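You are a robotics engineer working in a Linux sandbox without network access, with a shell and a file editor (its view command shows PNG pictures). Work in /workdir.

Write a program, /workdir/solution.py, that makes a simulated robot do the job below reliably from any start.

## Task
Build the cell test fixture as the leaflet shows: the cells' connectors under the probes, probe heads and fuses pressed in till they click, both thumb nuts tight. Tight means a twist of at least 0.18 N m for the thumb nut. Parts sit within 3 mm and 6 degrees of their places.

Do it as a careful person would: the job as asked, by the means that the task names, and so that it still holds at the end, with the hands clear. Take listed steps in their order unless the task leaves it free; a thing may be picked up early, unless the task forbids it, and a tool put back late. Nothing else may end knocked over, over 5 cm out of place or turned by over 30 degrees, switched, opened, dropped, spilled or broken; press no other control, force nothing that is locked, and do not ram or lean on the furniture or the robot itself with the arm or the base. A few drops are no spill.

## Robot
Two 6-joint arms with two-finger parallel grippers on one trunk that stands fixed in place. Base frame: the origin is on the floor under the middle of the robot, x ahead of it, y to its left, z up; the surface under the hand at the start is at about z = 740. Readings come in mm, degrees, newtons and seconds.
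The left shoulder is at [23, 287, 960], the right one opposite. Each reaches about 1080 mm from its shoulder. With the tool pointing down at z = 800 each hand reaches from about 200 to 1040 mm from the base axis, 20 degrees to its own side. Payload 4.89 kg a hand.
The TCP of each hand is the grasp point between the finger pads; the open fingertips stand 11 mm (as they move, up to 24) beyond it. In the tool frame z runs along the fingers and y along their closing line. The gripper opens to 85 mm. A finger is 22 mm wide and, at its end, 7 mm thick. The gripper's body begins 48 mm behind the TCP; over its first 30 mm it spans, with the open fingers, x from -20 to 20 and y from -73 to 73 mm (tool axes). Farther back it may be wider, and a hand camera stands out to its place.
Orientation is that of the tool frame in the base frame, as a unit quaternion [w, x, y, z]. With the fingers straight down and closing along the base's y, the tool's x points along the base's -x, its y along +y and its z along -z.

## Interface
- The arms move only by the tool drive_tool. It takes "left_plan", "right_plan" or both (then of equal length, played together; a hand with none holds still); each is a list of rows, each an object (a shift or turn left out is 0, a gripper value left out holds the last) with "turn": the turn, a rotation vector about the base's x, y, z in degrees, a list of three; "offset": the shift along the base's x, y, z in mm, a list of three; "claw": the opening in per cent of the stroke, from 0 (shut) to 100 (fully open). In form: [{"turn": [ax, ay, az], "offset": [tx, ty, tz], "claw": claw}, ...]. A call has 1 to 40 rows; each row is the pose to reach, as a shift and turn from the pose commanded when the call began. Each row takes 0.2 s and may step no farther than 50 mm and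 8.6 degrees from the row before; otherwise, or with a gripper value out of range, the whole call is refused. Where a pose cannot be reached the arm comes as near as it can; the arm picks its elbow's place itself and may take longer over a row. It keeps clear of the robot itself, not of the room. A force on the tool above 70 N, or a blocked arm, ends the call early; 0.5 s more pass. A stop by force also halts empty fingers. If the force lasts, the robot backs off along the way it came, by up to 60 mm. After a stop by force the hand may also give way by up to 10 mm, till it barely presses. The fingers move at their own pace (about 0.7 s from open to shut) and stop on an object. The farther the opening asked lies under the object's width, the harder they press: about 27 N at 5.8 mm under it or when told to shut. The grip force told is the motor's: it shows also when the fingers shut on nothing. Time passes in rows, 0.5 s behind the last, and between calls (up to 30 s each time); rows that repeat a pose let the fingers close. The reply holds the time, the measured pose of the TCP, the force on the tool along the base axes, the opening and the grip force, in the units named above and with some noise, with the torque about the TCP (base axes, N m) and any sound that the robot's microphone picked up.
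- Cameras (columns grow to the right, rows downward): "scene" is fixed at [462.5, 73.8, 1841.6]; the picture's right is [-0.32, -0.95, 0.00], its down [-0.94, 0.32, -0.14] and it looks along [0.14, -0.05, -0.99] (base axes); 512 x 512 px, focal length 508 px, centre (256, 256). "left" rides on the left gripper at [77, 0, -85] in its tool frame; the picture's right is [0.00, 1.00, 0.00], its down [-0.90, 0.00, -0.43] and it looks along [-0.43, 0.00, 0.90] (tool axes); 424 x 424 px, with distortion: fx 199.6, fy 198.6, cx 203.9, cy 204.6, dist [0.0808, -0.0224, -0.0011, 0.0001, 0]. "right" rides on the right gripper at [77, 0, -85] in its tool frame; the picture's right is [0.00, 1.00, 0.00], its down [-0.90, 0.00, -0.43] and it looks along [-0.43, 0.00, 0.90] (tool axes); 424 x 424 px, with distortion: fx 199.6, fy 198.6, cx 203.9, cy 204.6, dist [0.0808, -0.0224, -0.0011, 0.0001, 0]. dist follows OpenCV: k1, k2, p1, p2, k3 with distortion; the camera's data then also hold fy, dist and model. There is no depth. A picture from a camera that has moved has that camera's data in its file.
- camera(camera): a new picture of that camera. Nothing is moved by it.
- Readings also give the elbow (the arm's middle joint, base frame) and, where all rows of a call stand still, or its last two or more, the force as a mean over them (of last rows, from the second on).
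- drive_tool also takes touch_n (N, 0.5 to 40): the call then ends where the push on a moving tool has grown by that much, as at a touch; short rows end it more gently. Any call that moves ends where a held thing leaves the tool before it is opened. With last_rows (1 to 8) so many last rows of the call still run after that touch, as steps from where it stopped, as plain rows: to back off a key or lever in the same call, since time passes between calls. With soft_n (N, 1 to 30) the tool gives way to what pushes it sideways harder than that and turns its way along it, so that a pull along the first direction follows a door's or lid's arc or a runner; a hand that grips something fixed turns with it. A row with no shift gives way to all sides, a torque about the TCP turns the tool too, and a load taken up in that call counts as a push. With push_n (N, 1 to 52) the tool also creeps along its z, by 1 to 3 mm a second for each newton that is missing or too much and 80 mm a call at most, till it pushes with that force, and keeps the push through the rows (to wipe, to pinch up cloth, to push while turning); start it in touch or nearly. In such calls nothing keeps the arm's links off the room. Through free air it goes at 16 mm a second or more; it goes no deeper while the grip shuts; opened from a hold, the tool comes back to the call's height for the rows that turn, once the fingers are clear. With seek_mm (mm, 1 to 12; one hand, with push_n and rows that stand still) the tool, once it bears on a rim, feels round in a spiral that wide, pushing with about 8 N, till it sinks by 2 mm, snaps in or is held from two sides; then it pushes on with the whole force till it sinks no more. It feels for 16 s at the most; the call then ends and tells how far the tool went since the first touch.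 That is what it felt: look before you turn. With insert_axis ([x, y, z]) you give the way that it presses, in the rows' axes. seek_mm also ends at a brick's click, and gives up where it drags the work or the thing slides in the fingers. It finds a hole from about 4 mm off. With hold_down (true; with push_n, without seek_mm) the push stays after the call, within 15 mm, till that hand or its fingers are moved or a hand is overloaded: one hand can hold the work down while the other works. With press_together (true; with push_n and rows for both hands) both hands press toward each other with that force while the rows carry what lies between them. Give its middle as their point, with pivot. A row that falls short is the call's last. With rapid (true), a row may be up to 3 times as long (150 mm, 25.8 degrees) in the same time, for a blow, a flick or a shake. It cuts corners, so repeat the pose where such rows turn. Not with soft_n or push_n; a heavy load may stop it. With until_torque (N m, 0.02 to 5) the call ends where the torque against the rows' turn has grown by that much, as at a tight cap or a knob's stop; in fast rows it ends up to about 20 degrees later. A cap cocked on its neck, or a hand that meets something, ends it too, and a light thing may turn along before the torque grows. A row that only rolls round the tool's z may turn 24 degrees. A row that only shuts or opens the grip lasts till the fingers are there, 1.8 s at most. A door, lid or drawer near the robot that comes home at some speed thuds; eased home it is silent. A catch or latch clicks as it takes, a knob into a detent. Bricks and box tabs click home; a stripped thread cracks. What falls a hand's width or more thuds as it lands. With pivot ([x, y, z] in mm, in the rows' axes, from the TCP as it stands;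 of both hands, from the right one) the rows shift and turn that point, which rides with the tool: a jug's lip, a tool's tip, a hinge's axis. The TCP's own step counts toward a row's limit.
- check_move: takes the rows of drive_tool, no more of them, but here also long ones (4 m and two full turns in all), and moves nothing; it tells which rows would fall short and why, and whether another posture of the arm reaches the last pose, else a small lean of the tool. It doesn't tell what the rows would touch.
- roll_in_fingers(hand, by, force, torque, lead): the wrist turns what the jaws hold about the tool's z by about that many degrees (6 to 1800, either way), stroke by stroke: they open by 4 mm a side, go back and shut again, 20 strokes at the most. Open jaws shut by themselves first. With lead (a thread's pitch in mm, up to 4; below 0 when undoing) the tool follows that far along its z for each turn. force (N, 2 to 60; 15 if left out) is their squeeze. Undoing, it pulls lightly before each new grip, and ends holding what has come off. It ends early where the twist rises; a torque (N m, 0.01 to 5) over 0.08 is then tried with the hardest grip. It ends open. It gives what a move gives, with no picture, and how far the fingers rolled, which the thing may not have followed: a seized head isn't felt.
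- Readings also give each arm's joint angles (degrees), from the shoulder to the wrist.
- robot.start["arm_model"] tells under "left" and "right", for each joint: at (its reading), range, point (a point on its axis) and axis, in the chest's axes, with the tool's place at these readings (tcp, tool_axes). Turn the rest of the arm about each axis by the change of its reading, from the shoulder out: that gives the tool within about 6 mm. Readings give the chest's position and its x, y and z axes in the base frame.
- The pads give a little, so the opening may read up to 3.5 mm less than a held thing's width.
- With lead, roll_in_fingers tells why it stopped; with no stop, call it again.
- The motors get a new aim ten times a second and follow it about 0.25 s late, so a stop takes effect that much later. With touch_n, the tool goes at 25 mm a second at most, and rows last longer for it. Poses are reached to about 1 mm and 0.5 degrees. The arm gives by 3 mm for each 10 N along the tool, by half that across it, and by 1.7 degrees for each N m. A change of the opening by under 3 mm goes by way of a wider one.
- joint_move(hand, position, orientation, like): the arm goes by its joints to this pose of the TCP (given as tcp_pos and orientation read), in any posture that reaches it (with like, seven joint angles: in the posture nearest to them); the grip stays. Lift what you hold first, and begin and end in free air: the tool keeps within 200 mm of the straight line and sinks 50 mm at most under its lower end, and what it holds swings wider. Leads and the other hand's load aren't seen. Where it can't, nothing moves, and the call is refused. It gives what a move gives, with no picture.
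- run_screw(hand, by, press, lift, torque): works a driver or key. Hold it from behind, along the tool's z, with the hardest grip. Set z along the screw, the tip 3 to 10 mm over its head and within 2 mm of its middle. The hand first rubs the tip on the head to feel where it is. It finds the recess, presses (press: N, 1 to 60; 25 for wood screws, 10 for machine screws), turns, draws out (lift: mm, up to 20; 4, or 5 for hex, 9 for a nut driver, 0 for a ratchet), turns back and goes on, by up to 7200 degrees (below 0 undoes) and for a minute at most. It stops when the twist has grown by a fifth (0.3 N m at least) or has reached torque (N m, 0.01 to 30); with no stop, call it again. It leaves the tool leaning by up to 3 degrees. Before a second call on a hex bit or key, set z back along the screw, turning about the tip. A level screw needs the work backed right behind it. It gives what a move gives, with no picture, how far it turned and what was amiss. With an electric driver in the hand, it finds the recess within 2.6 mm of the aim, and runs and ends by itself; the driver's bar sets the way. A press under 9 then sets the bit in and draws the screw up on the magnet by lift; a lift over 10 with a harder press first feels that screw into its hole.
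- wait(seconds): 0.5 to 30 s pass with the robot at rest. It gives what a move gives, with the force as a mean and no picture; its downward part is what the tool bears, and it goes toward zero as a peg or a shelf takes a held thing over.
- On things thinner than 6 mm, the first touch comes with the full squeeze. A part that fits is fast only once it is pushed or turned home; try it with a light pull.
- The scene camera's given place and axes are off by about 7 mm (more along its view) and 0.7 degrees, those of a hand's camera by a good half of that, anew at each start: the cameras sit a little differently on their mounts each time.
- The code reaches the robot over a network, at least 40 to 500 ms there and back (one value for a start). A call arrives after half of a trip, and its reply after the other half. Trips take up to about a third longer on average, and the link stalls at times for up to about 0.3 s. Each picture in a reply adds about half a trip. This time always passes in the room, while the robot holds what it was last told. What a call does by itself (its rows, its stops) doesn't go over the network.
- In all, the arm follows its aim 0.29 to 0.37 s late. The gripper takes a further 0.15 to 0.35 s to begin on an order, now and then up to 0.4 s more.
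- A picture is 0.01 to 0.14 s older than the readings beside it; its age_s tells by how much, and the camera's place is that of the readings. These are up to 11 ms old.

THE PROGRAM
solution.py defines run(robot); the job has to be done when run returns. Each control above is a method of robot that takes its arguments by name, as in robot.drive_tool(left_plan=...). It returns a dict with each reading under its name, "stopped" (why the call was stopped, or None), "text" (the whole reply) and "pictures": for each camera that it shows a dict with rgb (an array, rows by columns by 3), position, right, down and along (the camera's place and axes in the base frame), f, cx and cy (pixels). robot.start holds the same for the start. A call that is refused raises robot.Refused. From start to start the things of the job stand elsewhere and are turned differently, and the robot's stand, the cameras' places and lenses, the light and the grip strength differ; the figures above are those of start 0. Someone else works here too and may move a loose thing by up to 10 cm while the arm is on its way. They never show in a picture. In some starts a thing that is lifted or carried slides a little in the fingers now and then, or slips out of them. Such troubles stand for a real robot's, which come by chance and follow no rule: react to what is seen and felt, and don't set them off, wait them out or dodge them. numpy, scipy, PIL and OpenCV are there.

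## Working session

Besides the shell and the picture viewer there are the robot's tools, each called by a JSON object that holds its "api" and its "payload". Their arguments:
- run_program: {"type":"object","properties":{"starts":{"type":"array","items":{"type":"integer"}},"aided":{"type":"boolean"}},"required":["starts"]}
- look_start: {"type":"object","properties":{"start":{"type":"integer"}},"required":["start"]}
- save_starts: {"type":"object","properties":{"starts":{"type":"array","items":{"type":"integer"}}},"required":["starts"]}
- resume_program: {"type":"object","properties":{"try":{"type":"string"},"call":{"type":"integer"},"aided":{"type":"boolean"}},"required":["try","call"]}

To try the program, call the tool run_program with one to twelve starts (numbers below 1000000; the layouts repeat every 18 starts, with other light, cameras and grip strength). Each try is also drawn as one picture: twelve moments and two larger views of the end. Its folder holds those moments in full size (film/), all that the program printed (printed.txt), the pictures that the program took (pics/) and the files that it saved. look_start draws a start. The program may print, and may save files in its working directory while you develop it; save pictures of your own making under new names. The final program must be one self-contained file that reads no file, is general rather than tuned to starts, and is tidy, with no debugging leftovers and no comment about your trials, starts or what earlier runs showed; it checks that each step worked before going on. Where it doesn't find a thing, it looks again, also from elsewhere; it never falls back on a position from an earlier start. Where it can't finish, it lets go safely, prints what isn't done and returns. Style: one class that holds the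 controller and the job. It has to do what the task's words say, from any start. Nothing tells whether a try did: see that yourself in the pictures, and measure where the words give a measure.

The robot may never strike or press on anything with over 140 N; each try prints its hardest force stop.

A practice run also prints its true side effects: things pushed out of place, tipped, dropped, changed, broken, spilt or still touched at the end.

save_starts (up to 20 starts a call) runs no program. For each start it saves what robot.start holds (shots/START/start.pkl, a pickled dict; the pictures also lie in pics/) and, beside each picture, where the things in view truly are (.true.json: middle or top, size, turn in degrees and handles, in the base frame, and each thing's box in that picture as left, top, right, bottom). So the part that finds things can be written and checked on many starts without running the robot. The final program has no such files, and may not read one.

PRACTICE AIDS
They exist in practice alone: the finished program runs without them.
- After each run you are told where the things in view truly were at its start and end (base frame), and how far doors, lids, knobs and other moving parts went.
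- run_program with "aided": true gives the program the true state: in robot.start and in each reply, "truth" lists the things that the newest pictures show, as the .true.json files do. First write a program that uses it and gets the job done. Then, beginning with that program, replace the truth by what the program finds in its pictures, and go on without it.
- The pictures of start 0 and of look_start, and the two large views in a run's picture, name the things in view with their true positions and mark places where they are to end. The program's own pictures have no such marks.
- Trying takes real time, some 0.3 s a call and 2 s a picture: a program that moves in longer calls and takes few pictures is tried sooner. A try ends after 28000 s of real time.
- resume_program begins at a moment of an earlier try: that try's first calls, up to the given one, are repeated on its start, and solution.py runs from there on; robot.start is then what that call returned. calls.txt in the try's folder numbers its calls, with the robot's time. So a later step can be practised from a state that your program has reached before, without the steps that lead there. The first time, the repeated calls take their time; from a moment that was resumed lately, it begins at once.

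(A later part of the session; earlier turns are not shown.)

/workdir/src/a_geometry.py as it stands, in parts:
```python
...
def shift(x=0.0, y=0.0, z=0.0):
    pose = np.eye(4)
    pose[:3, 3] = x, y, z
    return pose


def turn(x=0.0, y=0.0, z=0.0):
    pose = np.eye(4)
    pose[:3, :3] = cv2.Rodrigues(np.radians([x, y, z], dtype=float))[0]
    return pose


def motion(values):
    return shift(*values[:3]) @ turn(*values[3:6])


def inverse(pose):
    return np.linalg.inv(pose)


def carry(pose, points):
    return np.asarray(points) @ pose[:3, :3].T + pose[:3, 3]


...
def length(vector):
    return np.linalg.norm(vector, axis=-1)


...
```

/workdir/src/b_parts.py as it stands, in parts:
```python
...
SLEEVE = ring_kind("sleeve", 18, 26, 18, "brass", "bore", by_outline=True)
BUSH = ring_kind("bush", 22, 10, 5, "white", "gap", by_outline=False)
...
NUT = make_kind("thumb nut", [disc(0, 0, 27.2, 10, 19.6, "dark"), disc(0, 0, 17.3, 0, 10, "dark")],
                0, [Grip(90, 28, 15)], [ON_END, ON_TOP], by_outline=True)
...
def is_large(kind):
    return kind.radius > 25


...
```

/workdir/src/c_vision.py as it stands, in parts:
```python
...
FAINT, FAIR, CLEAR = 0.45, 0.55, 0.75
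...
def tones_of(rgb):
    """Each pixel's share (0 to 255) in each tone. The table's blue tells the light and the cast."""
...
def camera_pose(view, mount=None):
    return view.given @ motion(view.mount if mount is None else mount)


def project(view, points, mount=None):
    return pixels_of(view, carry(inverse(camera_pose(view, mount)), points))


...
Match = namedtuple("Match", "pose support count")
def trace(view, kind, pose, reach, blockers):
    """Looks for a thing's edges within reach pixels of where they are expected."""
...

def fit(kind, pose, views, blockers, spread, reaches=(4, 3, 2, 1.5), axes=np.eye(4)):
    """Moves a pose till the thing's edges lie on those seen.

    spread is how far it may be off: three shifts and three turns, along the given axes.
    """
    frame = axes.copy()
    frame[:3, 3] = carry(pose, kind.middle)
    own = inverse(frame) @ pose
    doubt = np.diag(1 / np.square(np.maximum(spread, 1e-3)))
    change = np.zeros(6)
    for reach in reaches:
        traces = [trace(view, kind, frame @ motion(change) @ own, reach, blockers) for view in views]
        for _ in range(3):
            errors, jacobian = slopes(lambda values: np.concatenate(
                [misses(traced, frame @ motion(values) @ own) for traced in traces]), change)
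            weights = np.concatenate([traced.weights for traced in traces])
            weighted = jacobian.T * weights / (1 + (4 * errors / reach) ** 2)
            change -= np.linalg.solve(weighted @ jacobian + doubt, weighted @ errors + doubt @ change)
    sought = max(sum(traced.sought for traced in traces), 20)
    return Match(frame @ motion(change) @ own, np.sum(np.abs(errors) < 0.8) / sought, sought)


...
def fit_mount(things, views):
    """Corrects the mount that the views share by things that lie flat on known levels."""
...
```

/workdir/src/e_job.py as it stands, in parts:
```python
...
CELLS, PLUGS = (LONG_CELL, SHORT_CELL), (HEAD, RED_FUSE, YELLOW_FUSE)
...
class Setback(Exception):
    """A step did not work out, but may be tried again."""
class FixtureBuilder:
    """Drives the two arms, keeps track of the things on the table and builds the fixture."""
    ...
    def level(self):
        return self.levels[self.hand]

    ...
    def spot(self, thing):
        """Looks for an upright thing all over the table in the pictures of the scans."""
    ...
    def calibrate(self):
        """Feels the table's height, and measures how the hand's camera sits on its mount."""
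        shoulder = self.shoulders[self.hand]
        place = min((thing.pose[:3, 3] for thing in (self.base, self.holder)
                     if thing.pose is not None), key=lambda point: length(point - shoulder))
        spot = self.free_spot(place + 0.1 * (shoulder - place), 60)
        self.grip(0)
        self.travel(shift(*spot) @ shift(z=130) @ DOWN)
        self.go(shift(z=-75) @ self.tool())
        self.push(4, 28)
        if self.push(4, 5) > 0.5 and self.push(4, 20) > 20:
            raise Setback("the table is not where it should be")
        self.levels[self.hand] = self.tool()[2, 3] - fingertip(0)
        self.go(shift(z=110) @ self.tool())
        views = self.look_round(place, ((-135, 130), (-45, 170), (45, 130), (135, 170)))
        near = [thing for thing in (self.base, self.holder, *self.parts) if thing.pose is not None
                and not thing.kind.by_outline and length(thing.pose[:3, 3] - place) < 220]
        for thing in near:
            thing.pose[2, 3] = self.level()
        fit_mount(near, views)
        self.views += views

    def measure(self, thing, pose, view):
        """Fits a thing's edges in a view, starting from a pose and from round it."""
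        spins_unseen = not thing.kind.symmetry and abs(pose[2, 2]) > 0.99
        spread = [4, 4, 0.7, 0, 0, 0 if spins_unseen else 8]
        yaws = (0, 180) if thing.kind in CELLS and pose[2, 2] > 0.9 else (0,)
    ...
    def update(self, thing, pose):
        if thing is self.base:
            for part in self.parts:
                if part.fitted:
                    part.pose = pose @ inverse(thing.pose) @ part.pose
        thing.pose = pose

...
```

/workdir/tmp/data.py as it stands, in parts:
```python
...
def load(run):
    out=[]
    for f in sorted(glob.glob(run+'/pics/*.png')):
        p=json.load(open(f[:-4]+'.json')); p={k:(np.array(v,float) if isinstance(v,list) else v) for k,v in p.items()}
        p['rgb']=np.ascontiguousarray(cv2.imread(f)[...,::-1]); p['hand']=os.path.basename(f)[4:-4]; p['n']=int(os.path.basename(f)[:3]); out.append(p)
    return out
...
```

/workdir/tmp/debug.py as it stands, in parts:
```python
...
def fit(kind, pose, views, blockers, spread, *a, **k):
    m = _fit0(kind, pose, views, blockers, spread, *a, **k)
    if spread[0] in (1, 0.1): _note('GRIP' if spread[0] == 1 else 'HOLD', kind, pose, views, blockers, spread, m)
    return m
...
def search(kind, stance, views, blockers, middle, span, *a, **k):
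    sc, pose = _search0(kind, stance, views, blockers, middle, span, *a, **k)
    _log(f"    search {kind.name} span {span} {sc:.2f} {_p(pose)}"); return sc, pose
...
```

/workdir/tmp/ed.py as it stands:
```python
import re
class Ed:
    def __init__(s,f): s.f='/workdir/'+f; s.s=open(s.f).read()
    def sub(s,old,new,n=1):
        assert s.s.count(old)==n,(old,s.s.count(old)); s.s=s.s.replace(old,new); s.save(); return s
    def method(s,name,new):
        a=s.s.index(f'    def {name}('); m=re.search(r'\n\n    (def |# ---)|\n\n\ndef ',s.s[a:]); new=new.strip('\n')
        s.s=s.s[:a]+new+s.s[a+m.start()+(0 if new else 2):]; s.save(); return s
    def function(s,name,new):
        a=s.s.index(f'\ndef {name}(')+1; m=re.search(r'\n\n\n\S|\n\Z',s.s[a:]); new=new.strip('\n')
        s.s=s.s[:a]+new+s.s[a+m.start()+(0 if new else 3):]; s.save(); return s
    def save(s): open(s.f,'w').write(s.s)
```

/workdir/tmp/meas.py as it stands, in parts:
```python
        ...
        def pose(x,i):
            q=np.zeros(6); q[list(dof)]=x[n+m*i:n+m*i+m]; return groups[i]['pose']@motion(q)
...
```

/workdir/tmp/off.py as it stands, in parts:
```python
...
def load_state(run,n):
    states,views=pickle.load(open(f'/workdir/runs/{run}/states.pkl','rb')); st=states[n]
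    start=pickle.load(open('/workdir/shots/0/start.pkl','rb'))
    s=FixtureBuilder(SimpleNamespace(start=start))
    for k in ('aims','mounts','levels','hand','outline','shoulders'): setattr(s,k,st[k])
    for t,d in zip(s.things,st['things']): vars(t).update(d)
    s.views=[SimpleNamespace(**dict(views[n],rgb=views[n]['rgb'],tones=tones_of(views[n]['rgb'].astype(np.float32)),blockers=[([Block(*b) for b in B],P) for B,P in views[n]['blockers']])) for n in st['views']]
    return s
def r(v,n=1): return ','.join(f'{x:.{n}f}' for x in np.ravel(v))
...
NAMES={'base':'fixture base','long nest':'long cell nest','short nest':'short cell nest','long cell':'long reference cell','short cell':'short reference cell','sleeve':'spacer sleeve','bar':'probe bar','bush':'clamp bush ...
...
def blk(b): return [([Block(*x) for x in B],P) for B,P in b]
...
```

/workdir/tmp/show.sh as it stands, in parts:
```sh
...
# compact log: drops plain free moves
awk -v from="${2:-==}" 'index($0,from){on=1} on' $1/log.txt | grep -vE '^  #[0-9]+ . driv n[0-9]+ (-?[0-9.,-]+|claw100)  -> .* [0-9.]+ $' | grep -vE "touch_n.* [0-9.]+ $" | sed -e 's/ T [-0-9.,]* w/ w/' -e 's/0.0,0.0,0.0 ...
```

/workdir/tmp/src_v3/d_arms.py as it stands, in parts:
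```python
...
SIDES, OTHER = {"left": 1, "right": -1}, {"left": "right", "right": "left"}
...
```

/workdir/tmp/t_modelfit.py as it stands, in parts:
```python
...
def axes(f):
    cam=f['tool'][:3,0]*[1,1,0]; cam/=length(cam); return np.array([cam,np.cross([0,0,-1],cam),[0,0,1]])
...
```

```bash
cd /workdir && cat > tmp/t_cal.py <<'E'
exec(open('/workdir/tmp/off.py').read())
import time,copy
def cases():
    for f in sorted(glob.glob('/workdir/runs/01[5-9]*/cases.pkl')):
        for c in pickle.load(open(f,'rb')):
            if c['part'] is None and len(c['views'])==4: c['name']=f.split('/')[-2]+c['views'][0]['hand'][0]; yield c
def setup(c,extra=np.zeros(6)):
    s=FixtureBuilder(SimpleNamespace(start=_START)); s.outline=c['outline']; s.levels=dict.fromkeys(SIDES,c['level'])
    for t,d in zip(s.things,copy.deepcopy(c['things'])): vars(t).update(d)
    mount=np.zeros(6)
    views=[SimpleNamespace(**dict(v,mount=mount,given=v['given']@motion(extra),tones=tones_of(v['rgb']),blockers=blk(v['blockers']))) for v in c['views']]
    place=c['place']
    near=[t for t in (s.base,s.holder,*s.parts) if t.pose is not None and not t.kind.by_outline and length(t.pose[:3,3]-place)<220]
    near.sort(key=lambda t:length(t.pose[:3,3]-place))
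    for t in near: t.pose[2,3]=s.level()
    return s,views,near
def rough(s,thing,views):
    seen=np.array([search(thing.kind,np.eye(4),[v],[],thing.pose[:3,3],25,s.outline)[1][:3,3] for v in views])
    thing.pose[:3,3]=seen.mean(0)
    views[0].mount[:3]+=np.mean([(seen.mean(0)-q)@camera_pose(v)[:3,:3] for q,v in zip(seen,views)],0)
def sup(t,views): return fit(t.kind,t.pose,views,[],[0]*6,(1.5,)).support
def effect(v1,v2):
    # apparent shift, in the tool frame, of points 25 and 80 mm beyond the TCP
    out=[]
    for z in (25,80):
        P=v1.given@inverse(_M0); X=carry(P,[0,0,z]); a=camera_pose(v1); b=camera_pose(v2)
        ray=b[:3,:3]@carry(inverse(a),X); Y=b[:3,3]+ray*((X-b[:3,3])[2]/ray[2]); out.append((Y-X)@P[:3,:2])
    return np.array(out)
if __name__=='__main__':
  for c in cases():
    s,views,near=setup(c); fit_mount(near,views); old=views[0]; o=f"old {r(old.mount[:3])} sup {sup(near[0],views):.2f}"
    s,views,near=setup(c); t0=time.time(); rough(s,near[0],views); m0=views[0].mount.copy(); fit_mount(near[:1],views)
    print(c['name'],near[0].kind.name[:5],len(near),o,'| rough',r(m0[:3]),'new',r(views[0].mount),f'sup {sup(near[0],views):.2f}','eff',r(effect(old,views[0])),f'{time.time()-t0:.1f}s',flush=True)
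E
python3 tmp/t_cal.py
```

```text
015_start0r parts 1 old -0.4,-0.8,4.8 sup 0.99 | rough -0.3,-1.5,-0.7 new -0.4,-0.8,4.8,0.2,0.0,0.1 sup 0.99 eff -0.0,0.0,-0.0,0.0 1.8s
015_start0l base 3 old 1.0,0.2,1.0 sup 0.96 | rough 2.4,2.3,1.1 new 1.1,0.4,1.1,-0.3,0.2,0.0 sup 0.96 eff -0.1,0.1,-0.0,0.0 6.0s
015_start1r parts 1 old -0.5,-1.4,2.0 sup 0.99 | rough 1.3,-1.7,-0.8 new -0.5,-1.4,2.0,0.1,0.3,0.1 sup 0.99 eff 0.0,-0.0,0.0,-0.0 1.9s
015_start1l base 1 old 3.4,0.2,-5.2 sup 0.96 | rough 2.3,1.2,0.6 new 3.4,0.2,-5.2,-0.2,-0.2,0.0 sup 0.96 eff 0.0,-0.0,0.0,-0.0 6.1s
015_start14r parts 1 old 2.4,1.9,3.7 sup 1.00 | rough 1.4,2.5,1.2 new 2.4,1.9,3.7,-0.1,-0.2,-0.2 sup 1.00 eff 0.0,-0.0,0.0,-0.0 1.9s
015_start14l base 3 old -0.2,-0.5,-4.2 sup 0.96 | rough 1.2,-2.1,-1.0 new -0.5,-0.7,-4.3,0.1,0.2,0.1 sup 0.96 eff 0.1,-0.1,0.0,-0.1 6.1s
015_start5r parts 1 old 1.4,-0.7,-1.5 sup 0.99 | rough 2.5,-2.8,-1.3 new 1.4,-0.7,-1.5,0.3,0.3,0.0 sup 0.99 eff -0.0,0.0,-0.0,0.0 1.9s
015_start5l base 3 old 0.9,-0.3,2.3 sup 0.95 | rough 0.7,0.5,0.2 new 0.9,-0.3,2.2,-0.1,0.1,-0.1 sup 0.95 eff -0.0,0.0,-0.0,0.0 6.0s
015_start8r parts 1 old -0.4,-0.6,2.8 sup 0.99 | rough 0.0,0.0,0.0 new -0.4,-0.6,2.8,-0.2,0.1,0.1 sup 0.99 eff 0.0,-0.0,0.0,-0.0 1.8s
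015_start8l base 3 old 2.0,3.9,-15.1 sup 0.96 | rough 1.7,3.0,1.4 new 2.0,3.9,-15.1,-0.2,0.1,-0.0 sup 0.95 eff 0.0,-0.0,0.0,-0.0 5.7s
016_start1r parts 1 old -0.9,-1.8,1.8 sup 1.00 | rough -0.6,-3.0,-1.4 new -0.9,-1.8,1.8,0.1,0.1,0.1 sup 1.00 eff -0.0,0.0,-0.0,0.0 1.5s
016_start1l base 1 old 2.4,-1.6,-5.7 sup 0.96 | rough 2.8,-1.3,-0.6 new 2.4,-1.6,-5.7,-0.3,-0.1,-0.4 sup 0.96 eff -0.0,0.0,-0.0,0.0 4.9s
016_start14r parts 1 old 3.2,2.2,3.5 sup 0.99 | rough 2.0,2.0,1.0 new 3.2,2.2,3.5,0.0,-0.2,-0.2 sup 0.99 eff -0.0,0.0,-0.0,0.0 1.8s
016_start14l base 3 old -0.2,-0.3,-4.7 sup 0.96 | rough 1.6,-2.8,-1.3 new -0.1,0.4,-4.7,0.4,0.3,-0.0 sup 0.96 eff -0.4,0.1,-0.2,0.1 5.5s
016_start27r parts 1 old 1.4,-0.1,4.4 sup 0.99 | rough 2.3,-0.5,-0.2 new 1.4,-0.1,4.4,0.0,-0.1,-0.0 sup 0.99 eff 0.0,-0.0,0.0,-0.0 1.6s
016_start27l base 2 old -0.2,1.1,-0.4 sup 0.96 | rough 0.8,1.6,0.8 new -0.3,0.9,-0.4,-0.2,0.4,-0.0 sup 0.96 eff 0.1,-0.0,0.1,-0.0 5.5s
016_start29r parts 1 old -0.9,1.2,7.3 sup 1.00 | rough 0.3,2.4,1.1 new -0.9,1.2,7.3,-0.1,0.3,0.0 sup 1.00 eff 0.0,0.0,-0.0,0.0 1.6s
016_start29l base 3 old 1.1,-3.2,-7.2 sup 0.94 | rough -0.3,-5.3,-2.5 new 0.7,-3.3,-7.2,0.4,-0.2,0.1 sup 0.94 eff 0.0,-0.1,0.0,-0.1 4.9s
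017_start1r parts 1 old -0.9,-2.0,1.6 sup 0.99 | rough -0.6,-3.0,-1.4 new -0.9,-2.0,1.6,0.1,0.2,0.1 sup 0.99 eff 0.0,0.0,0.0,-0.0 1.5s
017_start1l base 1 old 2.2,-1.4,-5.7 sup 0.96 | rough 2.8,-1.2,-0.6 new 2.2,-1.4,-5.7,-0.3,-0.1,-0.3 sup 0.96 eff 0.0,-0.0,0.0,-0.0 5.8s
017_start39r parts 1 old 3.8,-2.3,-1.4 sup 0.99 | rough 3.8,-3.5,-1.7 new 3.8,-2.3,-1.4,0.3,0.0,-0.0 sup 0.99 eff -0.0,-0.0,-0.0,-0.0 1.8s
017_start39l base 3 old -0.8,0.2,-7.1 sup 0.95 | rough -2.7,-0.6,-0.3 new -0.9,0.7,-7.1,0.0,-0.3,-0.1 sup 0.95 eff -0.2,-0.1,-0.1,-0.0 5.0s
017_start40r parts 1 old 0.9,-3.0,-6.1 sup 0.99 | rough 0.4,-3.3,-1.6 new 0.9,-3.0,-6.1,-0.1,-0.1,0.0 sup 0.99 eff -0.0,0.0,-0.0,0.0 1.5s
017_start40l base 3 old -0.2,1.0,1.0 sup 0.95 | rough 0.0,0.0,0.0 new -0.0,0.8,1.0,0.3,-0.0,0.1 sup 0.95 eff 0.1,0.1,0.1,0.0 5.0s
017_start42r parts 1 old 0.2,3.0,-3.9 sup 0.99 | rough 1.1,-0.0,-0.0 new 0.2,3.0,-3.9,0.5,0.2,0.1 sup 0.99 eff -0.0,0.0,-0.0,0.0 1.5s
017_start42l base 2 old 1.2,-1.0,3.2 sup 0.91 | rough 0.6,-1.5,-0.7 new 1.1,-1.0,3.2,0.1,-0.2,0.1 sup 0.91 eff -0.0,-0.0,0.0,-0.0 5.0s
017_start43r parts 1 old 2.0,1.8,0.8 sup 1.00 | rough 2.6,0.7,0.3 new 2.0,1.8,0.8,0.2,0.1,-0.1 sup 1.00 eff -0.0,0.0,-0.0,0.0 1.6s
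017_start43l base 2 old 2.3,-4.2,4.1 sup 0.95 | rough 3.6,-3.8,-1.8 new 2.3,-4.2,4.1,0.1,0.2,0.2 sup 0.95 eff -0.0,-0.0,0.0,-0.0 6.2s
017_start46r parts 1 old -3.8,-0.7,6.5 sup 0.53 | rough 6.8,0.8,0.4 new 5.6,1.8,7.5,0.3,0.4,0.0 sup 0.99 eff -2.4,9.8,-2.3,9.9 1.9s
017_start46l base 4 old 0.0,-1.3,-2.3 sup 0.95 | rough -0.7,-0.4,-0.2 new -0.2,-1.1,-2.3,-0.2,-0.2,-0.0 sup 0.95 eff -0.1,-0.1,-0.0,-0.0 6.2s
```

```bash
cd /workdir && cp -r src tmp/src_v4 && python3 - <<'E'
exec(open('tmp/ed.py').read())
e=Ed('src/c_vision.py')
e.function('misses','''
def misses(traces, pose, mount=None):
    """How many pixels each traced edge point lies from the thing at this pose."""
    return np.concatenate([
        ((project(traced.view, carry(pose, traced.points), mount) - traced.pixels)
         * traced.normals).sum(1) for traced in traces])
''')
e.function('slopes','''
def adjusted(values, spread, traces, reach, model):
    """Values that lay a thing better on its traced edges, and the misses that are left.

    model gives the thing's pose and the camera's mount for the values, spread their likely size.
    """
    weights = np.concatenate([traced.weights for traced in traces])
    doubt = np.diag(1 / np.square(np.maximum(spread, 1e-3)))
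    for _ in range(3):
        errors = misses(traces, *model(values))
        slopes = np.array([(misses(traces, *model(values + nudge)) - errors) / 1e-3
                           for nudge in 1e-3 * np.eye(len(values))])
        weighted = slopes * weights / (1 + (4 * errors / reach) ** 2)
        values = values - np.linalg.solve(weighted @ slopes.T + doubt,
                                          weighted @ errors + doubt @ values)
    return values, errors
''')
e.function('fit','''
def fit(kind, pose, views, blockers, spread, reaches=(4, 3, 2, 1.5), axes=np.eye(4)):
    """Moves a pose till the thing's edges lie on those seen.

    spread is how far it may be off: three shifts and three turns, along the given axes.
    """
    frame = axes.copy()
    frame[:3, 3] = carry(pose, kind.middle)
    own, change = inverse(frame) @ pose, np.zeros(6)

    def model(values):
        return frame @ motion(values) @ own, None

    for reach in reaches:
        traces = [trace(view, kind, model(change)[0], reach, blockers) for view in views]
        change, errors = adjusted(change, spread, traces, reach, model)
    sought = max(sum(traced.sought for traced in traces), 20)
    return Match(model(change)[0], np.sum(np.abs(errors) < 0.8) / sought, sought)
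''')
e.function('fit_mount','''
def fit_mount(kind, pose, views, outline):
    """Corrects the mount shared by views from all round a thing on the table. Gives its match."""
    mount = views[0].mount
    seen = np.array([search(kind, np.eye(4), [view], [], pose[:3, 3], 25, outline)[1][:3, 3]
                     for view in views])
    pose = shift(*seen.mean(0) - pose[:3, 3]) @ pose
    mount[:3] += np.mean([(seen.mean(0) - point) @ camera_pose(view)[:3, :3]
                          for point, view in zip(seen, views)], 0)

    def model(values):
        return pose @ shift(*values[6:8]) @ turn(z=values[8]), values[:6]

    change = np.pad(mount, (0, 3))
    for reach in (12, 9, 7, 5, 4, 3, 2, 2, 1.5):
        traces = [trace(view, kind, model(change)[0], reach, []) for view in views]
        change = adjusted(change, [4, 4, 5, 0.5, 0.5, 0.5, 10, 10, 5], traces, reach, model)[0]
        mount[:] = change[:6]
    return fit(kind, model(change)[0], views, [], np.zeros(6), (1.5,))
''')
e.function('slid','')
e=Ed('src/e_job.py')
e.sub('''        place = min((thing.pose[:3, 3] for thing in (self.base, self.holder)
                     if thing.pose is not None), key=lambda point: length(point - shoulder))
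''','''        thing = min((thing for thing in (self.base, self.holder) if thing.pose is not None),
                    key=lambda thing: length(thing.pose[:3, 3] - shoulder))
        place = thing.pose[:3, 3]
''')
e.sub('''        near = [thing for thing in (self.base, self.holder, *self.parts) if thing.pose is not None
                and not thing.kind.by_outline and length(thing.pose[:3, 3] - place) < 220]
        for thing in near:
            thing.pose[2, 3] = self.level()
        fit_mount(near, views)
        self.views += views
''','''        thing.pose[2, 3] = self.level()
        match = fit_mount(thing.kind, thing.pose, views, self.outline)
        if match.support < CLEAR:
            self.mounts[self.hand][:] = 0
            raise Setback(f"the {self.hand} camera could not be calibrated")
        thing.pose = match.pose
        self.views += views
''')
E
grep -n "slid(\|slopes(\|misses(" src/*.py tmp/debug.py
cat > tmp/t_cal2.py <<'E'
__name__='x'; exec(open('/workdir/tmp/t_cal.py').read())
rng=np.random.default_rng(int(sys.argv[1])); K=float(sys.argv[2])
for c in list(cases())[int(sys.argv[1])%2::2]+list(cases())[1-int(sys.argv[1])%2::6]:
    s,views,near=setup(c); m=fit_mount(near[0].kind,near[0].pose,views,s.outline); ref=views[0]
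    extra=K*rng.normal(size=6)*[2.5,2.5,5,.3,.3,.3]
    s,views,near=setup(c,extra); m2=fit_mount(near[0].kind,shift(*rng.normal(size=2)*4)@near[0].pose@turn(z=rng.normal()*1.5),views,s.outline)
    print(c['name'],near[0].kind.name[:5],r(views[0].mount),f'sup {m.support:.2f} {m2.support:.2f}','eff',r(effect(ref,views[0])),flush=True)
E
(OMP_NUM_THREADS=1 python3 tmp/t_cal2.py 0 1.5 > tmp/o0.txt &  OMP_NUM_THREADS=1 python3 tmp/t_cal2.py 1 1.5 > tmp/o1.txt; wait); cat tmp/o0.txt tmp/o1.txt
```

```text
src/c_vision.py:223:def misses(traces, pose, mount=None):
src/c_vision.py:238:        errors = misses(traces, *model(values))
src/c_vision.py:239:        slopes = np.array([(misses(traces, *model(values + nudge)) - errors) / 1e-3
015_start0r parts -0.5,-0.3,0.0,0.1,0.1,0.1 sup 0.99 0.99 eff -0.0,0.0,-0.0,0.0
015_start1r parts 3.4,0.6,1.7,1.0,0.7,0.2 sup 0.99 0.99 eff 0.2,-0.1,0.1,-0.1
015_start14r parts 1.5,-1.6,4.7,-0.6,-0.0,-0.0 sup 1.00 1.00 eff -0.2,0.1,-0.1,0.1
015_start5r parts 4.5,0.7,-3.1,0.7,0.4,0.0 sup 0.99 0.99 eff 0.1,-0.1,0.1,-0.0
015_start8r parts 3.1,-0.0,-3.1,-0.8,0.3,0.1 sup 0.99 0.99 eff -0.1,0.1,-0.1,0.0
016_start1r parts 0.2,-7.2,-12.8,-0.6,-0.4,-0.2 sup 1.00 1.00 eff -0.1,-0.0,-0.1,0.0
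016_start14r parts 8.1,0.9,0.2,-0.3,0.3,-0.0 sup 0.99 0.99 eff -0.1,0.1,-0.1,0.0
016_start27r parts 3.1,-1.1,6.4,-0.6,-0.6,-0.3 sup 0.99 0.99 eff -0.1,-0.0,-0.0,-0.0
016_start29r parts -4.0,3.4,-6.3,0.4,0.4,0.1 sup 1.00 1.00 eff 0.1,-0.0,0.0,-0.0
017_start1r parts 1.2,-1.0,9.7,0.5,-0.1,-0.1 sup 0.99 0.99 eff 0.2,-0.1,0.1,-0.1
017_start39r parts 5.2,-8.3,1.8,0.6,-0.2,-0.2 sup 0.99 0.99 eff 0.0,-0.0,0.0,-0.0
017_start40r parts 6.5,-4.9,-13.5,-0.0,0.2,-0.0 sup 0.99 0.99 eff -0.0,-0.0,-0.0,0.0
017_start42r parts 8.4,1.5,0.5,0.4,0.3,-0.0 sup 0.99 0.99 eff 0.0,-0.1,0.0,-0.0
017_start43r parts -0.7,-1.2,-7.9,-0.1,-0.3,-0.2 sup 1.00 1.00 eff -0.1,0.0,-0.0,0.0
017_start46r parts 11.2,0.5,11.7,0.7,0.8,0.1 sup 0.99 0.99 eff 0.1,-0.0,0.0,-0.0
015_start0l base -2.8,-4.8,-7.7,0.7,-0.3,-0.1 sup 0.96 0.96 eff 0.0,-0.0,0.0,-0.0
015_start5l base 0.6,1.0,16.5,-0.0,0.2,-0.1 sup 0.95 0.95 eff 0.0,0.0,0.0,0.0
016_start14l base 1.2,0.5,6.5,0.3,0.6,0.1 sup 0.96 0.96 eff -0.0,0.0,-0.0,0.0
017_start1l base 3.3,-0.4,-19.3,-0.2,0.2,-0.2 sup 0.96 0.96 eff -0.0,0.0,0.0,0.0
017_start42l base 0.4,-4.4,0.5,-0.2,0.1,0.3 sup 0.91 0.91 eff -0.0,0.0,-0.0,0.0
015_start0l base -0.2,-2.7,-1.4,0.2,-0.2,-0.1 sup 0.96 0.96 eff 0.0,-0.0,0.0,-0.0
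015_start1l base 2.1,0.2,-9.3,0.2,-0.1,0.1 sup 0.96 0.96 eff 0.0,0.0,0.0,0.0
015_start14l base 2.5,0.2,-4.3,0.2,-0.4,-0.3 sup 0.96 0.96 eff 0.0,-0.1,0.0,-0.0
015_start5l base 2.6,-1.0,0.6,-1.0,0.6,0.1 sup 0.95 0.95 eff -0.1,0.0,-0.0,0.0
015_start8l base 3.6,10.0,-16.4,-0.2,0.7,0.2 sup 0.95 0.95 eff 0.0,0.0,0.0,0.0
016_start1l base 2.0,-1.7,-1.9,-0.5,-0.5,-0.6 sup 0.96 0.96 eff -0.0,-0.0,-0.0,-0.0
016_start14l base -3.2,4.4,-11.5,0.4,0.8,0.3 sup 0.96 0.96 eff -0.0,0.0,-0.0,0.0
016_start27l base 2.7,0.2,3.2,-0.3,0.5,-0.0 sup 0.96 0.96 eff 0.0,-0.0,0.0,-0.0
016_start29l base 3.0,-6.1,-9.1,0.1,0.2,0.2 sup 0.94 0.94 eff -0.0,0.0,0.0,0.0
017_start1l base 0.9,4.8,3.2,-0.6,-0.2,-0.3 sup 0.96 0.96 eff -0.0,-0.0,0.0,-0.0
017_start39l base -5.4,-0.3,-6.4,0.2,-0.4,0.0 sup 0.95 0.95 eff 0.0,0.0,0.0,0.0
017_start40l base -0.7,3.2,-5.5,0.4,-0.5,-0.1 sup 0.95 0.95 eff 0.0,-0.0,0.0,-0.0
017_start42l base -4.7,-0.4,8.4,0.0,-0.3,0.2 sup 0.91 0.91 eff -0.0,0.0,-0.0,0.0
017_start43l base -0.3,-0.3,-0.9,-0.6,1.2,0.7 sup 0.95 0.95 eff -0.0,0.1,-0.0,0.0
017_start46l base 4.7,-3.3,3.9,0.1,-0.1,-0.1 sup 0.95 0.95 eff 0.0,-0.0,0.0,-0.0
015_start0r parts 2.6,0.4,11.9,0.2,0.6,0.3 sup 0.99 0.99 eff -0.0,0.1,-0.0,0.0
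015_start5r parts -1.1,0.9,0.2,0.2,0.3,0.1 sup 0.99 0.99 eff -0.0,0.0,-0.0,0.0
016_start14r parts 5.4,3.6,-8.6,0.5,0.1,-0.0 sup 0.99 0.99 eff 0.1,-0.0,0.0,-0.0
017_start1r parts 0.8,-2.9,-3.6,-0.3,-0.5,-0.3 sup 0.99 0.99 eff 0.1,-0.1,0.0,-0.1
017_start42r parts -0.9,3.0,-5.1,1.2,0.1,0.1 sup 0.99 0.99 eff 0.1,-0.1,0.1,-0.1
```

```bash
cd /workdir && cat > tmp/t_survey.py <<'E'
exec(open('/workdir/tmp/off.py').read())
_s0=search; SC=[]
def search(*a):
    o=_s0(*a); SC.append(o[0]); return o
for f in sorted(glob.glob(f'/workdir/runs/{sys.argv[1]}/states.pkl')):
    run=f.split('/')[-2]; states,_=pickle.load(open(f,'rb'))
    if not states: continue
    s=load_state(run,min(states))
    ms={h:np.zeros(6) for h in SIDES}
    for v in s.views: v.mount=ms[v.hand]
    for vs in (s.views[-8:-4],s.views[-4:]):
        place=np.mean([camera_pose(v)[:3,3] for v in vs],0); th=min((s.base,s.holder),key=lambda t:length((t.pose[:3,3]-place)[:2]))
        th.pose=fit_mount(th.kind,th.pose,vs,s.outline).pose
    truth=[t for v in s.views for t in v.truth]
    for part in s.parts:
        if not is_large(part.kind): part.pose=None
    out=[]
    for kind in (*PLUGS,SLEEVE,NUT,BUSH):
        for part in s.parts:
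            if part.kind is kind:
                s.spot(part); c=[t['centre'] for t in truth if t['name']==NAMES.get(kind.name,kind.name)]
                e=-1 if part.pose is None else length((np.array(c)-part.pose[:3,3])[:,:2]).min()
                out.append(f"{kind.name[:3]} {SC[-1]:.2f}/{e:.0f}"+('**' if e>5 or e<0 else ''))
    print(run,' '.join(out),flush=True)
E
(OMP_NUM_THREADS=1 python3 tmp/t_survey.py '016*' > tmp/o0.txt &  OMP_NUM_THREADS=1 python3 tmp/t_survey.py '017*' > tmp/o1.txt; wait); cat tmp/o0.txt tmp/o1.txt
```

```text
016_start1 pro 0.89/1 pro 0.76/2 red 0.81/3 yel 0.77/2 sle 0.49/2 sle 0.49/2 thu 0.86/2 thu 0.83/1 bus 0.85/2 bus 0.82/2
016_start14 pro 0.84/3 pro 0.70/4 red 0.80/2 yel 0.68/3 sle 0.45/1 sle 0.44/2 thu 0.85/1 thu 0.80/1 bus 0.87/1 bus 0.82/1
016_start27 pro 0.83/1 pro 0.81/2 red 0.72/3 yel 0.76/2 sle 0.52/0 sle 0.44/2 thu 0.83/1 thu 0.79/1 bus 0.82/1 bus 0.79/1
016_start29 pro 0.82/2 pro 0.78/2 red 0.80/1 yel 0.76/1 sle 0.56/1 sle 0.52/1 thu 0.85/1 thu 0.79/3 bus 0.84/0 bus 0.80/1
017_start1 pro 0.89/1 pro 0.76/2 red 0.80/3 yel 0.78/2 sle 0.50/2 sle 0.49/2 thu 0.86/2 thu 0.83/1 bus 0.84/2 bus 0.82/2
017_start39 pro 0.82/0 pro 0.81/1 red 0.74/0 yel 0.68/1 sle 0.51/1 sle 0.42/1 thu 0.87/0 thu 0.84/1 bus 0.81/1 bus 0.78/1
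017_start40 pro 0.78/1 pro 0.76/2 red 0.84/2 yel 0.77/2 sle 0.48/2 sle 0.46/2 thu 0.83/1 thu 0.82/0 bus 0.86/1 bus 0.79/1
017_start42 pro 0.82/1 pro 0.75/2 red 0.81/2 yel 0.67/1 sle 0.50/0 sle 0.48/2 thu 0.82/0 thu 0.81/1 bus 0.85/1 bus 0.82/1
017_start43 pro 0.86/1 pro 0.78/1 red 0.72/3 yel 0.79/2 sle 0.42/0 sle 0.39/2 thu 0.81/2 thu 0.78/1 bus 0.85/1 bus 0.82/3
017_start46 pro 0.82/1 pro 0.82/3 red 0.78/1 yel 0.74/2 sle 0.50/1 sle 0.50/1 thu 0.82/2 thu 0.80/1 bus 0.89/1 bus 0.87/1
```

```bash
cd /workdir && sed -n 145,215p runs/017_start42/log.txt | sed -e 's/ T [-0-9.,]* w/ w/' | cut -c1-190
```

```text
  LEFT 0.2
  #125 l driv n2 claw67  -> 547.5,54.7,780.7 F 0.0,-0.4,-0.5 w 57.6 0.0 
  #126 l driv n2 -0.1,-0.0,29.2  -> 547.4,54.9,807.8 F 0.7,-0.1,-0.1 w 57.6 0.1 
    fit short nest v127 (547.2,54.7,759.1 y92.0 t0.0) sup 0.82 d 0.2,-0.5,-0.9 rot -0.0,-0.0,-0.1 err -0.8,-0.3,1.3 yaw -0.0 tilt 0
== long cell at #127 t=303.3 cpu 52
  PLAN left (90, 37.0, 1.6, 0, -0.6) open 14 lean 0/0 from (824.0,298.4,754.0 y-2.5 t0.0) 0s
  #128 l driv n2 -0.0,0.1,6.3  -> 547.8,54.0,814.9 F -0.4,-0.1,0.3 w 57.6 0.0 
  #129 l driv n11 276.4,244.0,-0.4  -> 823.0,298.8,813.7 F 0.4,0.3,0.3 w 57.6 0.1 
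  #130 l driv n2 claw60  -> 822.9,298.6,813.8 F 0.3,-0.3,-0.4 w 51.3 0.1 
    fit long cell v131 (821.9,297.9,753.6 y-2.8 t0.0) sup 0.98 d 2.0,-0.6,0.4 rot -0.0,-0.0,0.3 err -0.1,-0.1,0.0 yaw 0.2 tilt 0
  #132 l driv n2 -1.5,-0.6,-24.9  -> 820.6,298.9,788.9 F 0.2,0.0,0.3 w 51.3 0.0 
    fit long cell v133 (822.0,298.0,753.3 y-2.8 t0.0) sup 0.98 d -0.1,0.1,0.3 rot -0.0,-0.0,0.0 err 0.0,-0.0,-0.3 yaw 0.2 tilt 0
  #134 l driv n2 0.8,-0.4,-12.7 {'touch_n': 6} -> 822.9,298.6,776.5 F 0.3,-0.1,0.0 w 51.3 0.0 
  #135 l driv n2 -0.4,-0.3,-0.7 {'touch_n': 6} -> 822.8,298.5,775.4 F -0.1,-0.1,0.4 w 51.3 0.0 
  #136 l driv n2 claw0  -> 822.8,298.5,775.4 F 0.7,0.3,0.0 w 36.9 22.7 
    GRIP long cell v137 (822.5,298.7,753.2 y-2.6 t0.3) sup 0.96 d -0.4,0.1,0.1 rot -0.0,0.1,-0.1 err 0.5,-0.4,-0.4 yaw 0.4 tilt 0
  PLACE base (-45.0,9.5,27.0 y90.0 t0.0) 0s
  #138 l driv n3 0.4,0.3,42.3  -> 823.6,300.4,820.3 F 1.0,0.4,0.3 w 0.0 12.6 
!! long cell: it slipped out of the fingers
== long cell at #138 t=323.1 cpu 55
  #139 l driv n2 claw100  -> 823.6,300.4,820.1 F 0.5,-0.2,-0.9 w 85.0 0.0 
  #140 l driv n17 -0.3,0.1,19.9  -> 823.0,297.8,836.9 F 0.2,-1.2,-0.1 w 85.0 0.1 
  #142 l driv n17 0.3,2.7,3.2  -> 824.4,300.2,840.3 F -0.7,0.4,-0.8 w 85.0 0.0 
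  #144 l driv n18 -0.5,0.2,-0.1  -> 822.2,300.5,841.0 F -0.9,0.8,-0.1 w 85.0 0.0 
    search long cell span 170 0.20 (816.0,322.5,740.1 y-2.2 t0.0)
    recognise 26s sup 0.95
  LOCATE True (824.2,314.4,751.5 y-2.7 t26.3) err 0.2,0.4,-0.3 yaw 0.3 tilt 24
  PLAN none
  DRAG
  #146 l driv n17 1.5,14.9,0.5  -> 823.8,316.1,841.4 F -0.4,-0.3,-0.6 w 85.0 0.1 
  #147 l driv n2 0.2,-0.4,-35.5  -> 822.0,314.3,806.4 F 0.8,-0.6,0.0 w 85.0 0.0 
    fit long cell v148 (824.7,314.2,750.6 y-2.9 t26.3) sup 0.96 d -0.5,-0.2,0.9 rot -0.0,0.0,0.2 err 0.8,0.3,-1.2 yaw 0.1 tilt 24
  #149 l driv n2 claw0  -> 822.1,314.3,806.5 F 0.1,-0.3,-0.6 w 0.1 18.7 
  #150 l driv n2 1.1,0.5,-8.6  -> 824.5,315.4,797.5 F 0.2,-0.6,-0.8 w 0.1 18.4 
  #151 l driv n12 0.0,0.0,0.0 {'push_n': 5} -> 824.7,315.8,781.4 F -0.8,0.9,4.5 w 0.1 18.8 
  #152 l driv n20 0.0,35.0,0.0 {'push_n': 6} -> 825.0,350.1,770.3 F 0.3,0.5,3.0 w 0.1 19.0 
  #153 l driv n2 0.0,0.0,26.4  -> 824.6,348.8,794.9 F -0.4,-0.1,0.1 w 0.1 18.5 
!! long cell: no hand could take it where it lay
== long cell at #153 t=390.9 cpu 106
  #154 l driv n2 -0.2,-0.7,23.8  -> 822.7,348.4,818.3 F -0.9,0.5,0.1 w 0.1 18.5 
  #155 l driv n2 claw100  -> 822.7,348.3,818.5 F 0.0,-0.1,-0.2 w 84.8 0.0 
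  #156 l driv n17 1.1,0.6,21.4  -> 824.2,349.6,840.9 F -0.2,0.2,-0.1 w 84.8 0.0 
  #158 l driv n18 0.3,-0.2,-0.4  -> 826.3,351.1,840.7 F 1.6,0.1,0.4 w 84.8 0.1 
  #160 l driv n17 -0.8,-1.0,-0.3  -> 825.2,349.2,839.8 F 0.7,-0.6,-0.4 w 84.8 0.0 
    search long cell span 170 0.26 (823.9,330.5,740.1 y-5.3 t0.0)
    recognise 16s sup 0.78
  LOCATE True (824.7,329.4,743.9 y-3.7 t0.8) err -0.4,0.4,0.4 yaw 0.3 tilt 0
  PLAN none
  DRAG
  #162 l driv n18 -0.3,-19.8,-0.2  -> 824.9,328.4,840.1 F -0.1,-0.2,0.1 w 84.8 0.0 
  #163 l driv n2 -0.1,0.5,-34.2  -> 824.7,327.3,803.6 F 0.1,0.0,0.1 w 84.8 0.1 
    fit long cell v164 (824.4,328.9,743.8 y-3.7 t0.8) sup 0.83 d 0.3,-0.5,0.1 rot 0.0,0.0,0.0 err -0.7,-0.1,0.2 yaw 0.3 tilt 0
  #165 l driv n2 claw0  -> 824.7,327.3,803.9 F 0.1,0.0,-0.1 w 0.0 17.7 
  #166 l driv n2 -0.0,1.0,-20.1  -> 825.0,329.4,784.5 F 0.6,0.5,0.4 w 0.0 17.4 
  #167 l driv n12 0.0,0.0,0.0 {'push_n': 5} -> 825.2,329.2,772.1 F -1.9,0.4,5.8 w 0.0 12.9 
  #168 l driv n20 0.0,35.0,0.0 {'push_n': 6} -> 824.5,362.0,763.6 F -2.1,-4.5,7.5 w 0.0 17.6 
  #169 l driv n2 0.0,0.0,28.5  -> 826.9,364.1,790.1 F -1.0,-0.7,0.2 w 0.0 18.0 
!! long cell: no hand could take it where it lay
== long cell at #169 t=461.2 cpu 150
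  #170 l driv n2 1.2,1.1,29.6  -> 827.7,365.3,817.1 F -0.3,0.1,0.2 w 0.0 17.1 
  #171 l driv n2 claw100  -> 827.6,365.2,817.0 F -0.8,0.4,-0.1 w 85.0 0.1 
  #172 l driv n17 -2.9,-0.8,22.1  -> 822.7,365.1,840.4 F -0.3,-0.6,0.2 w 85.0 0.1 
  #174 l driv n18 0.8,-0.6,-0.1  -> 824.0,364.0,840.2 F -0.9,0.3,0.2 w 85.0 0.0 
  #176 l driv n18 0.2,-0.1,-0.1  -> 824.6,364.4,840.2 F 0.1,0.2,-0.4 w 85.0 0.1 
    search long cell span 170 0.28 (825.2,332.2,740.1 y-5.3 t0.0)
    recognise 23s sup 0.81
  LOCATE True (825.0,331.1,744.1 y-3.2 t1.7) err 0.0,0.0,0.6 yaw -0.2 tilt 0
  PLAN none
  DRAG
  #178 l driv n18 0.5,-33.1,0.0  -> 824.1,331.7,840.5 F -0.7,-0.5,0.6 w 85.0 0.1 
  #179 l driv n2 0.5,-0.3,-34.6  -> 825.9,331.4,805.5 F 0.9,0.3,0.6 w 85.0 0.1 
```

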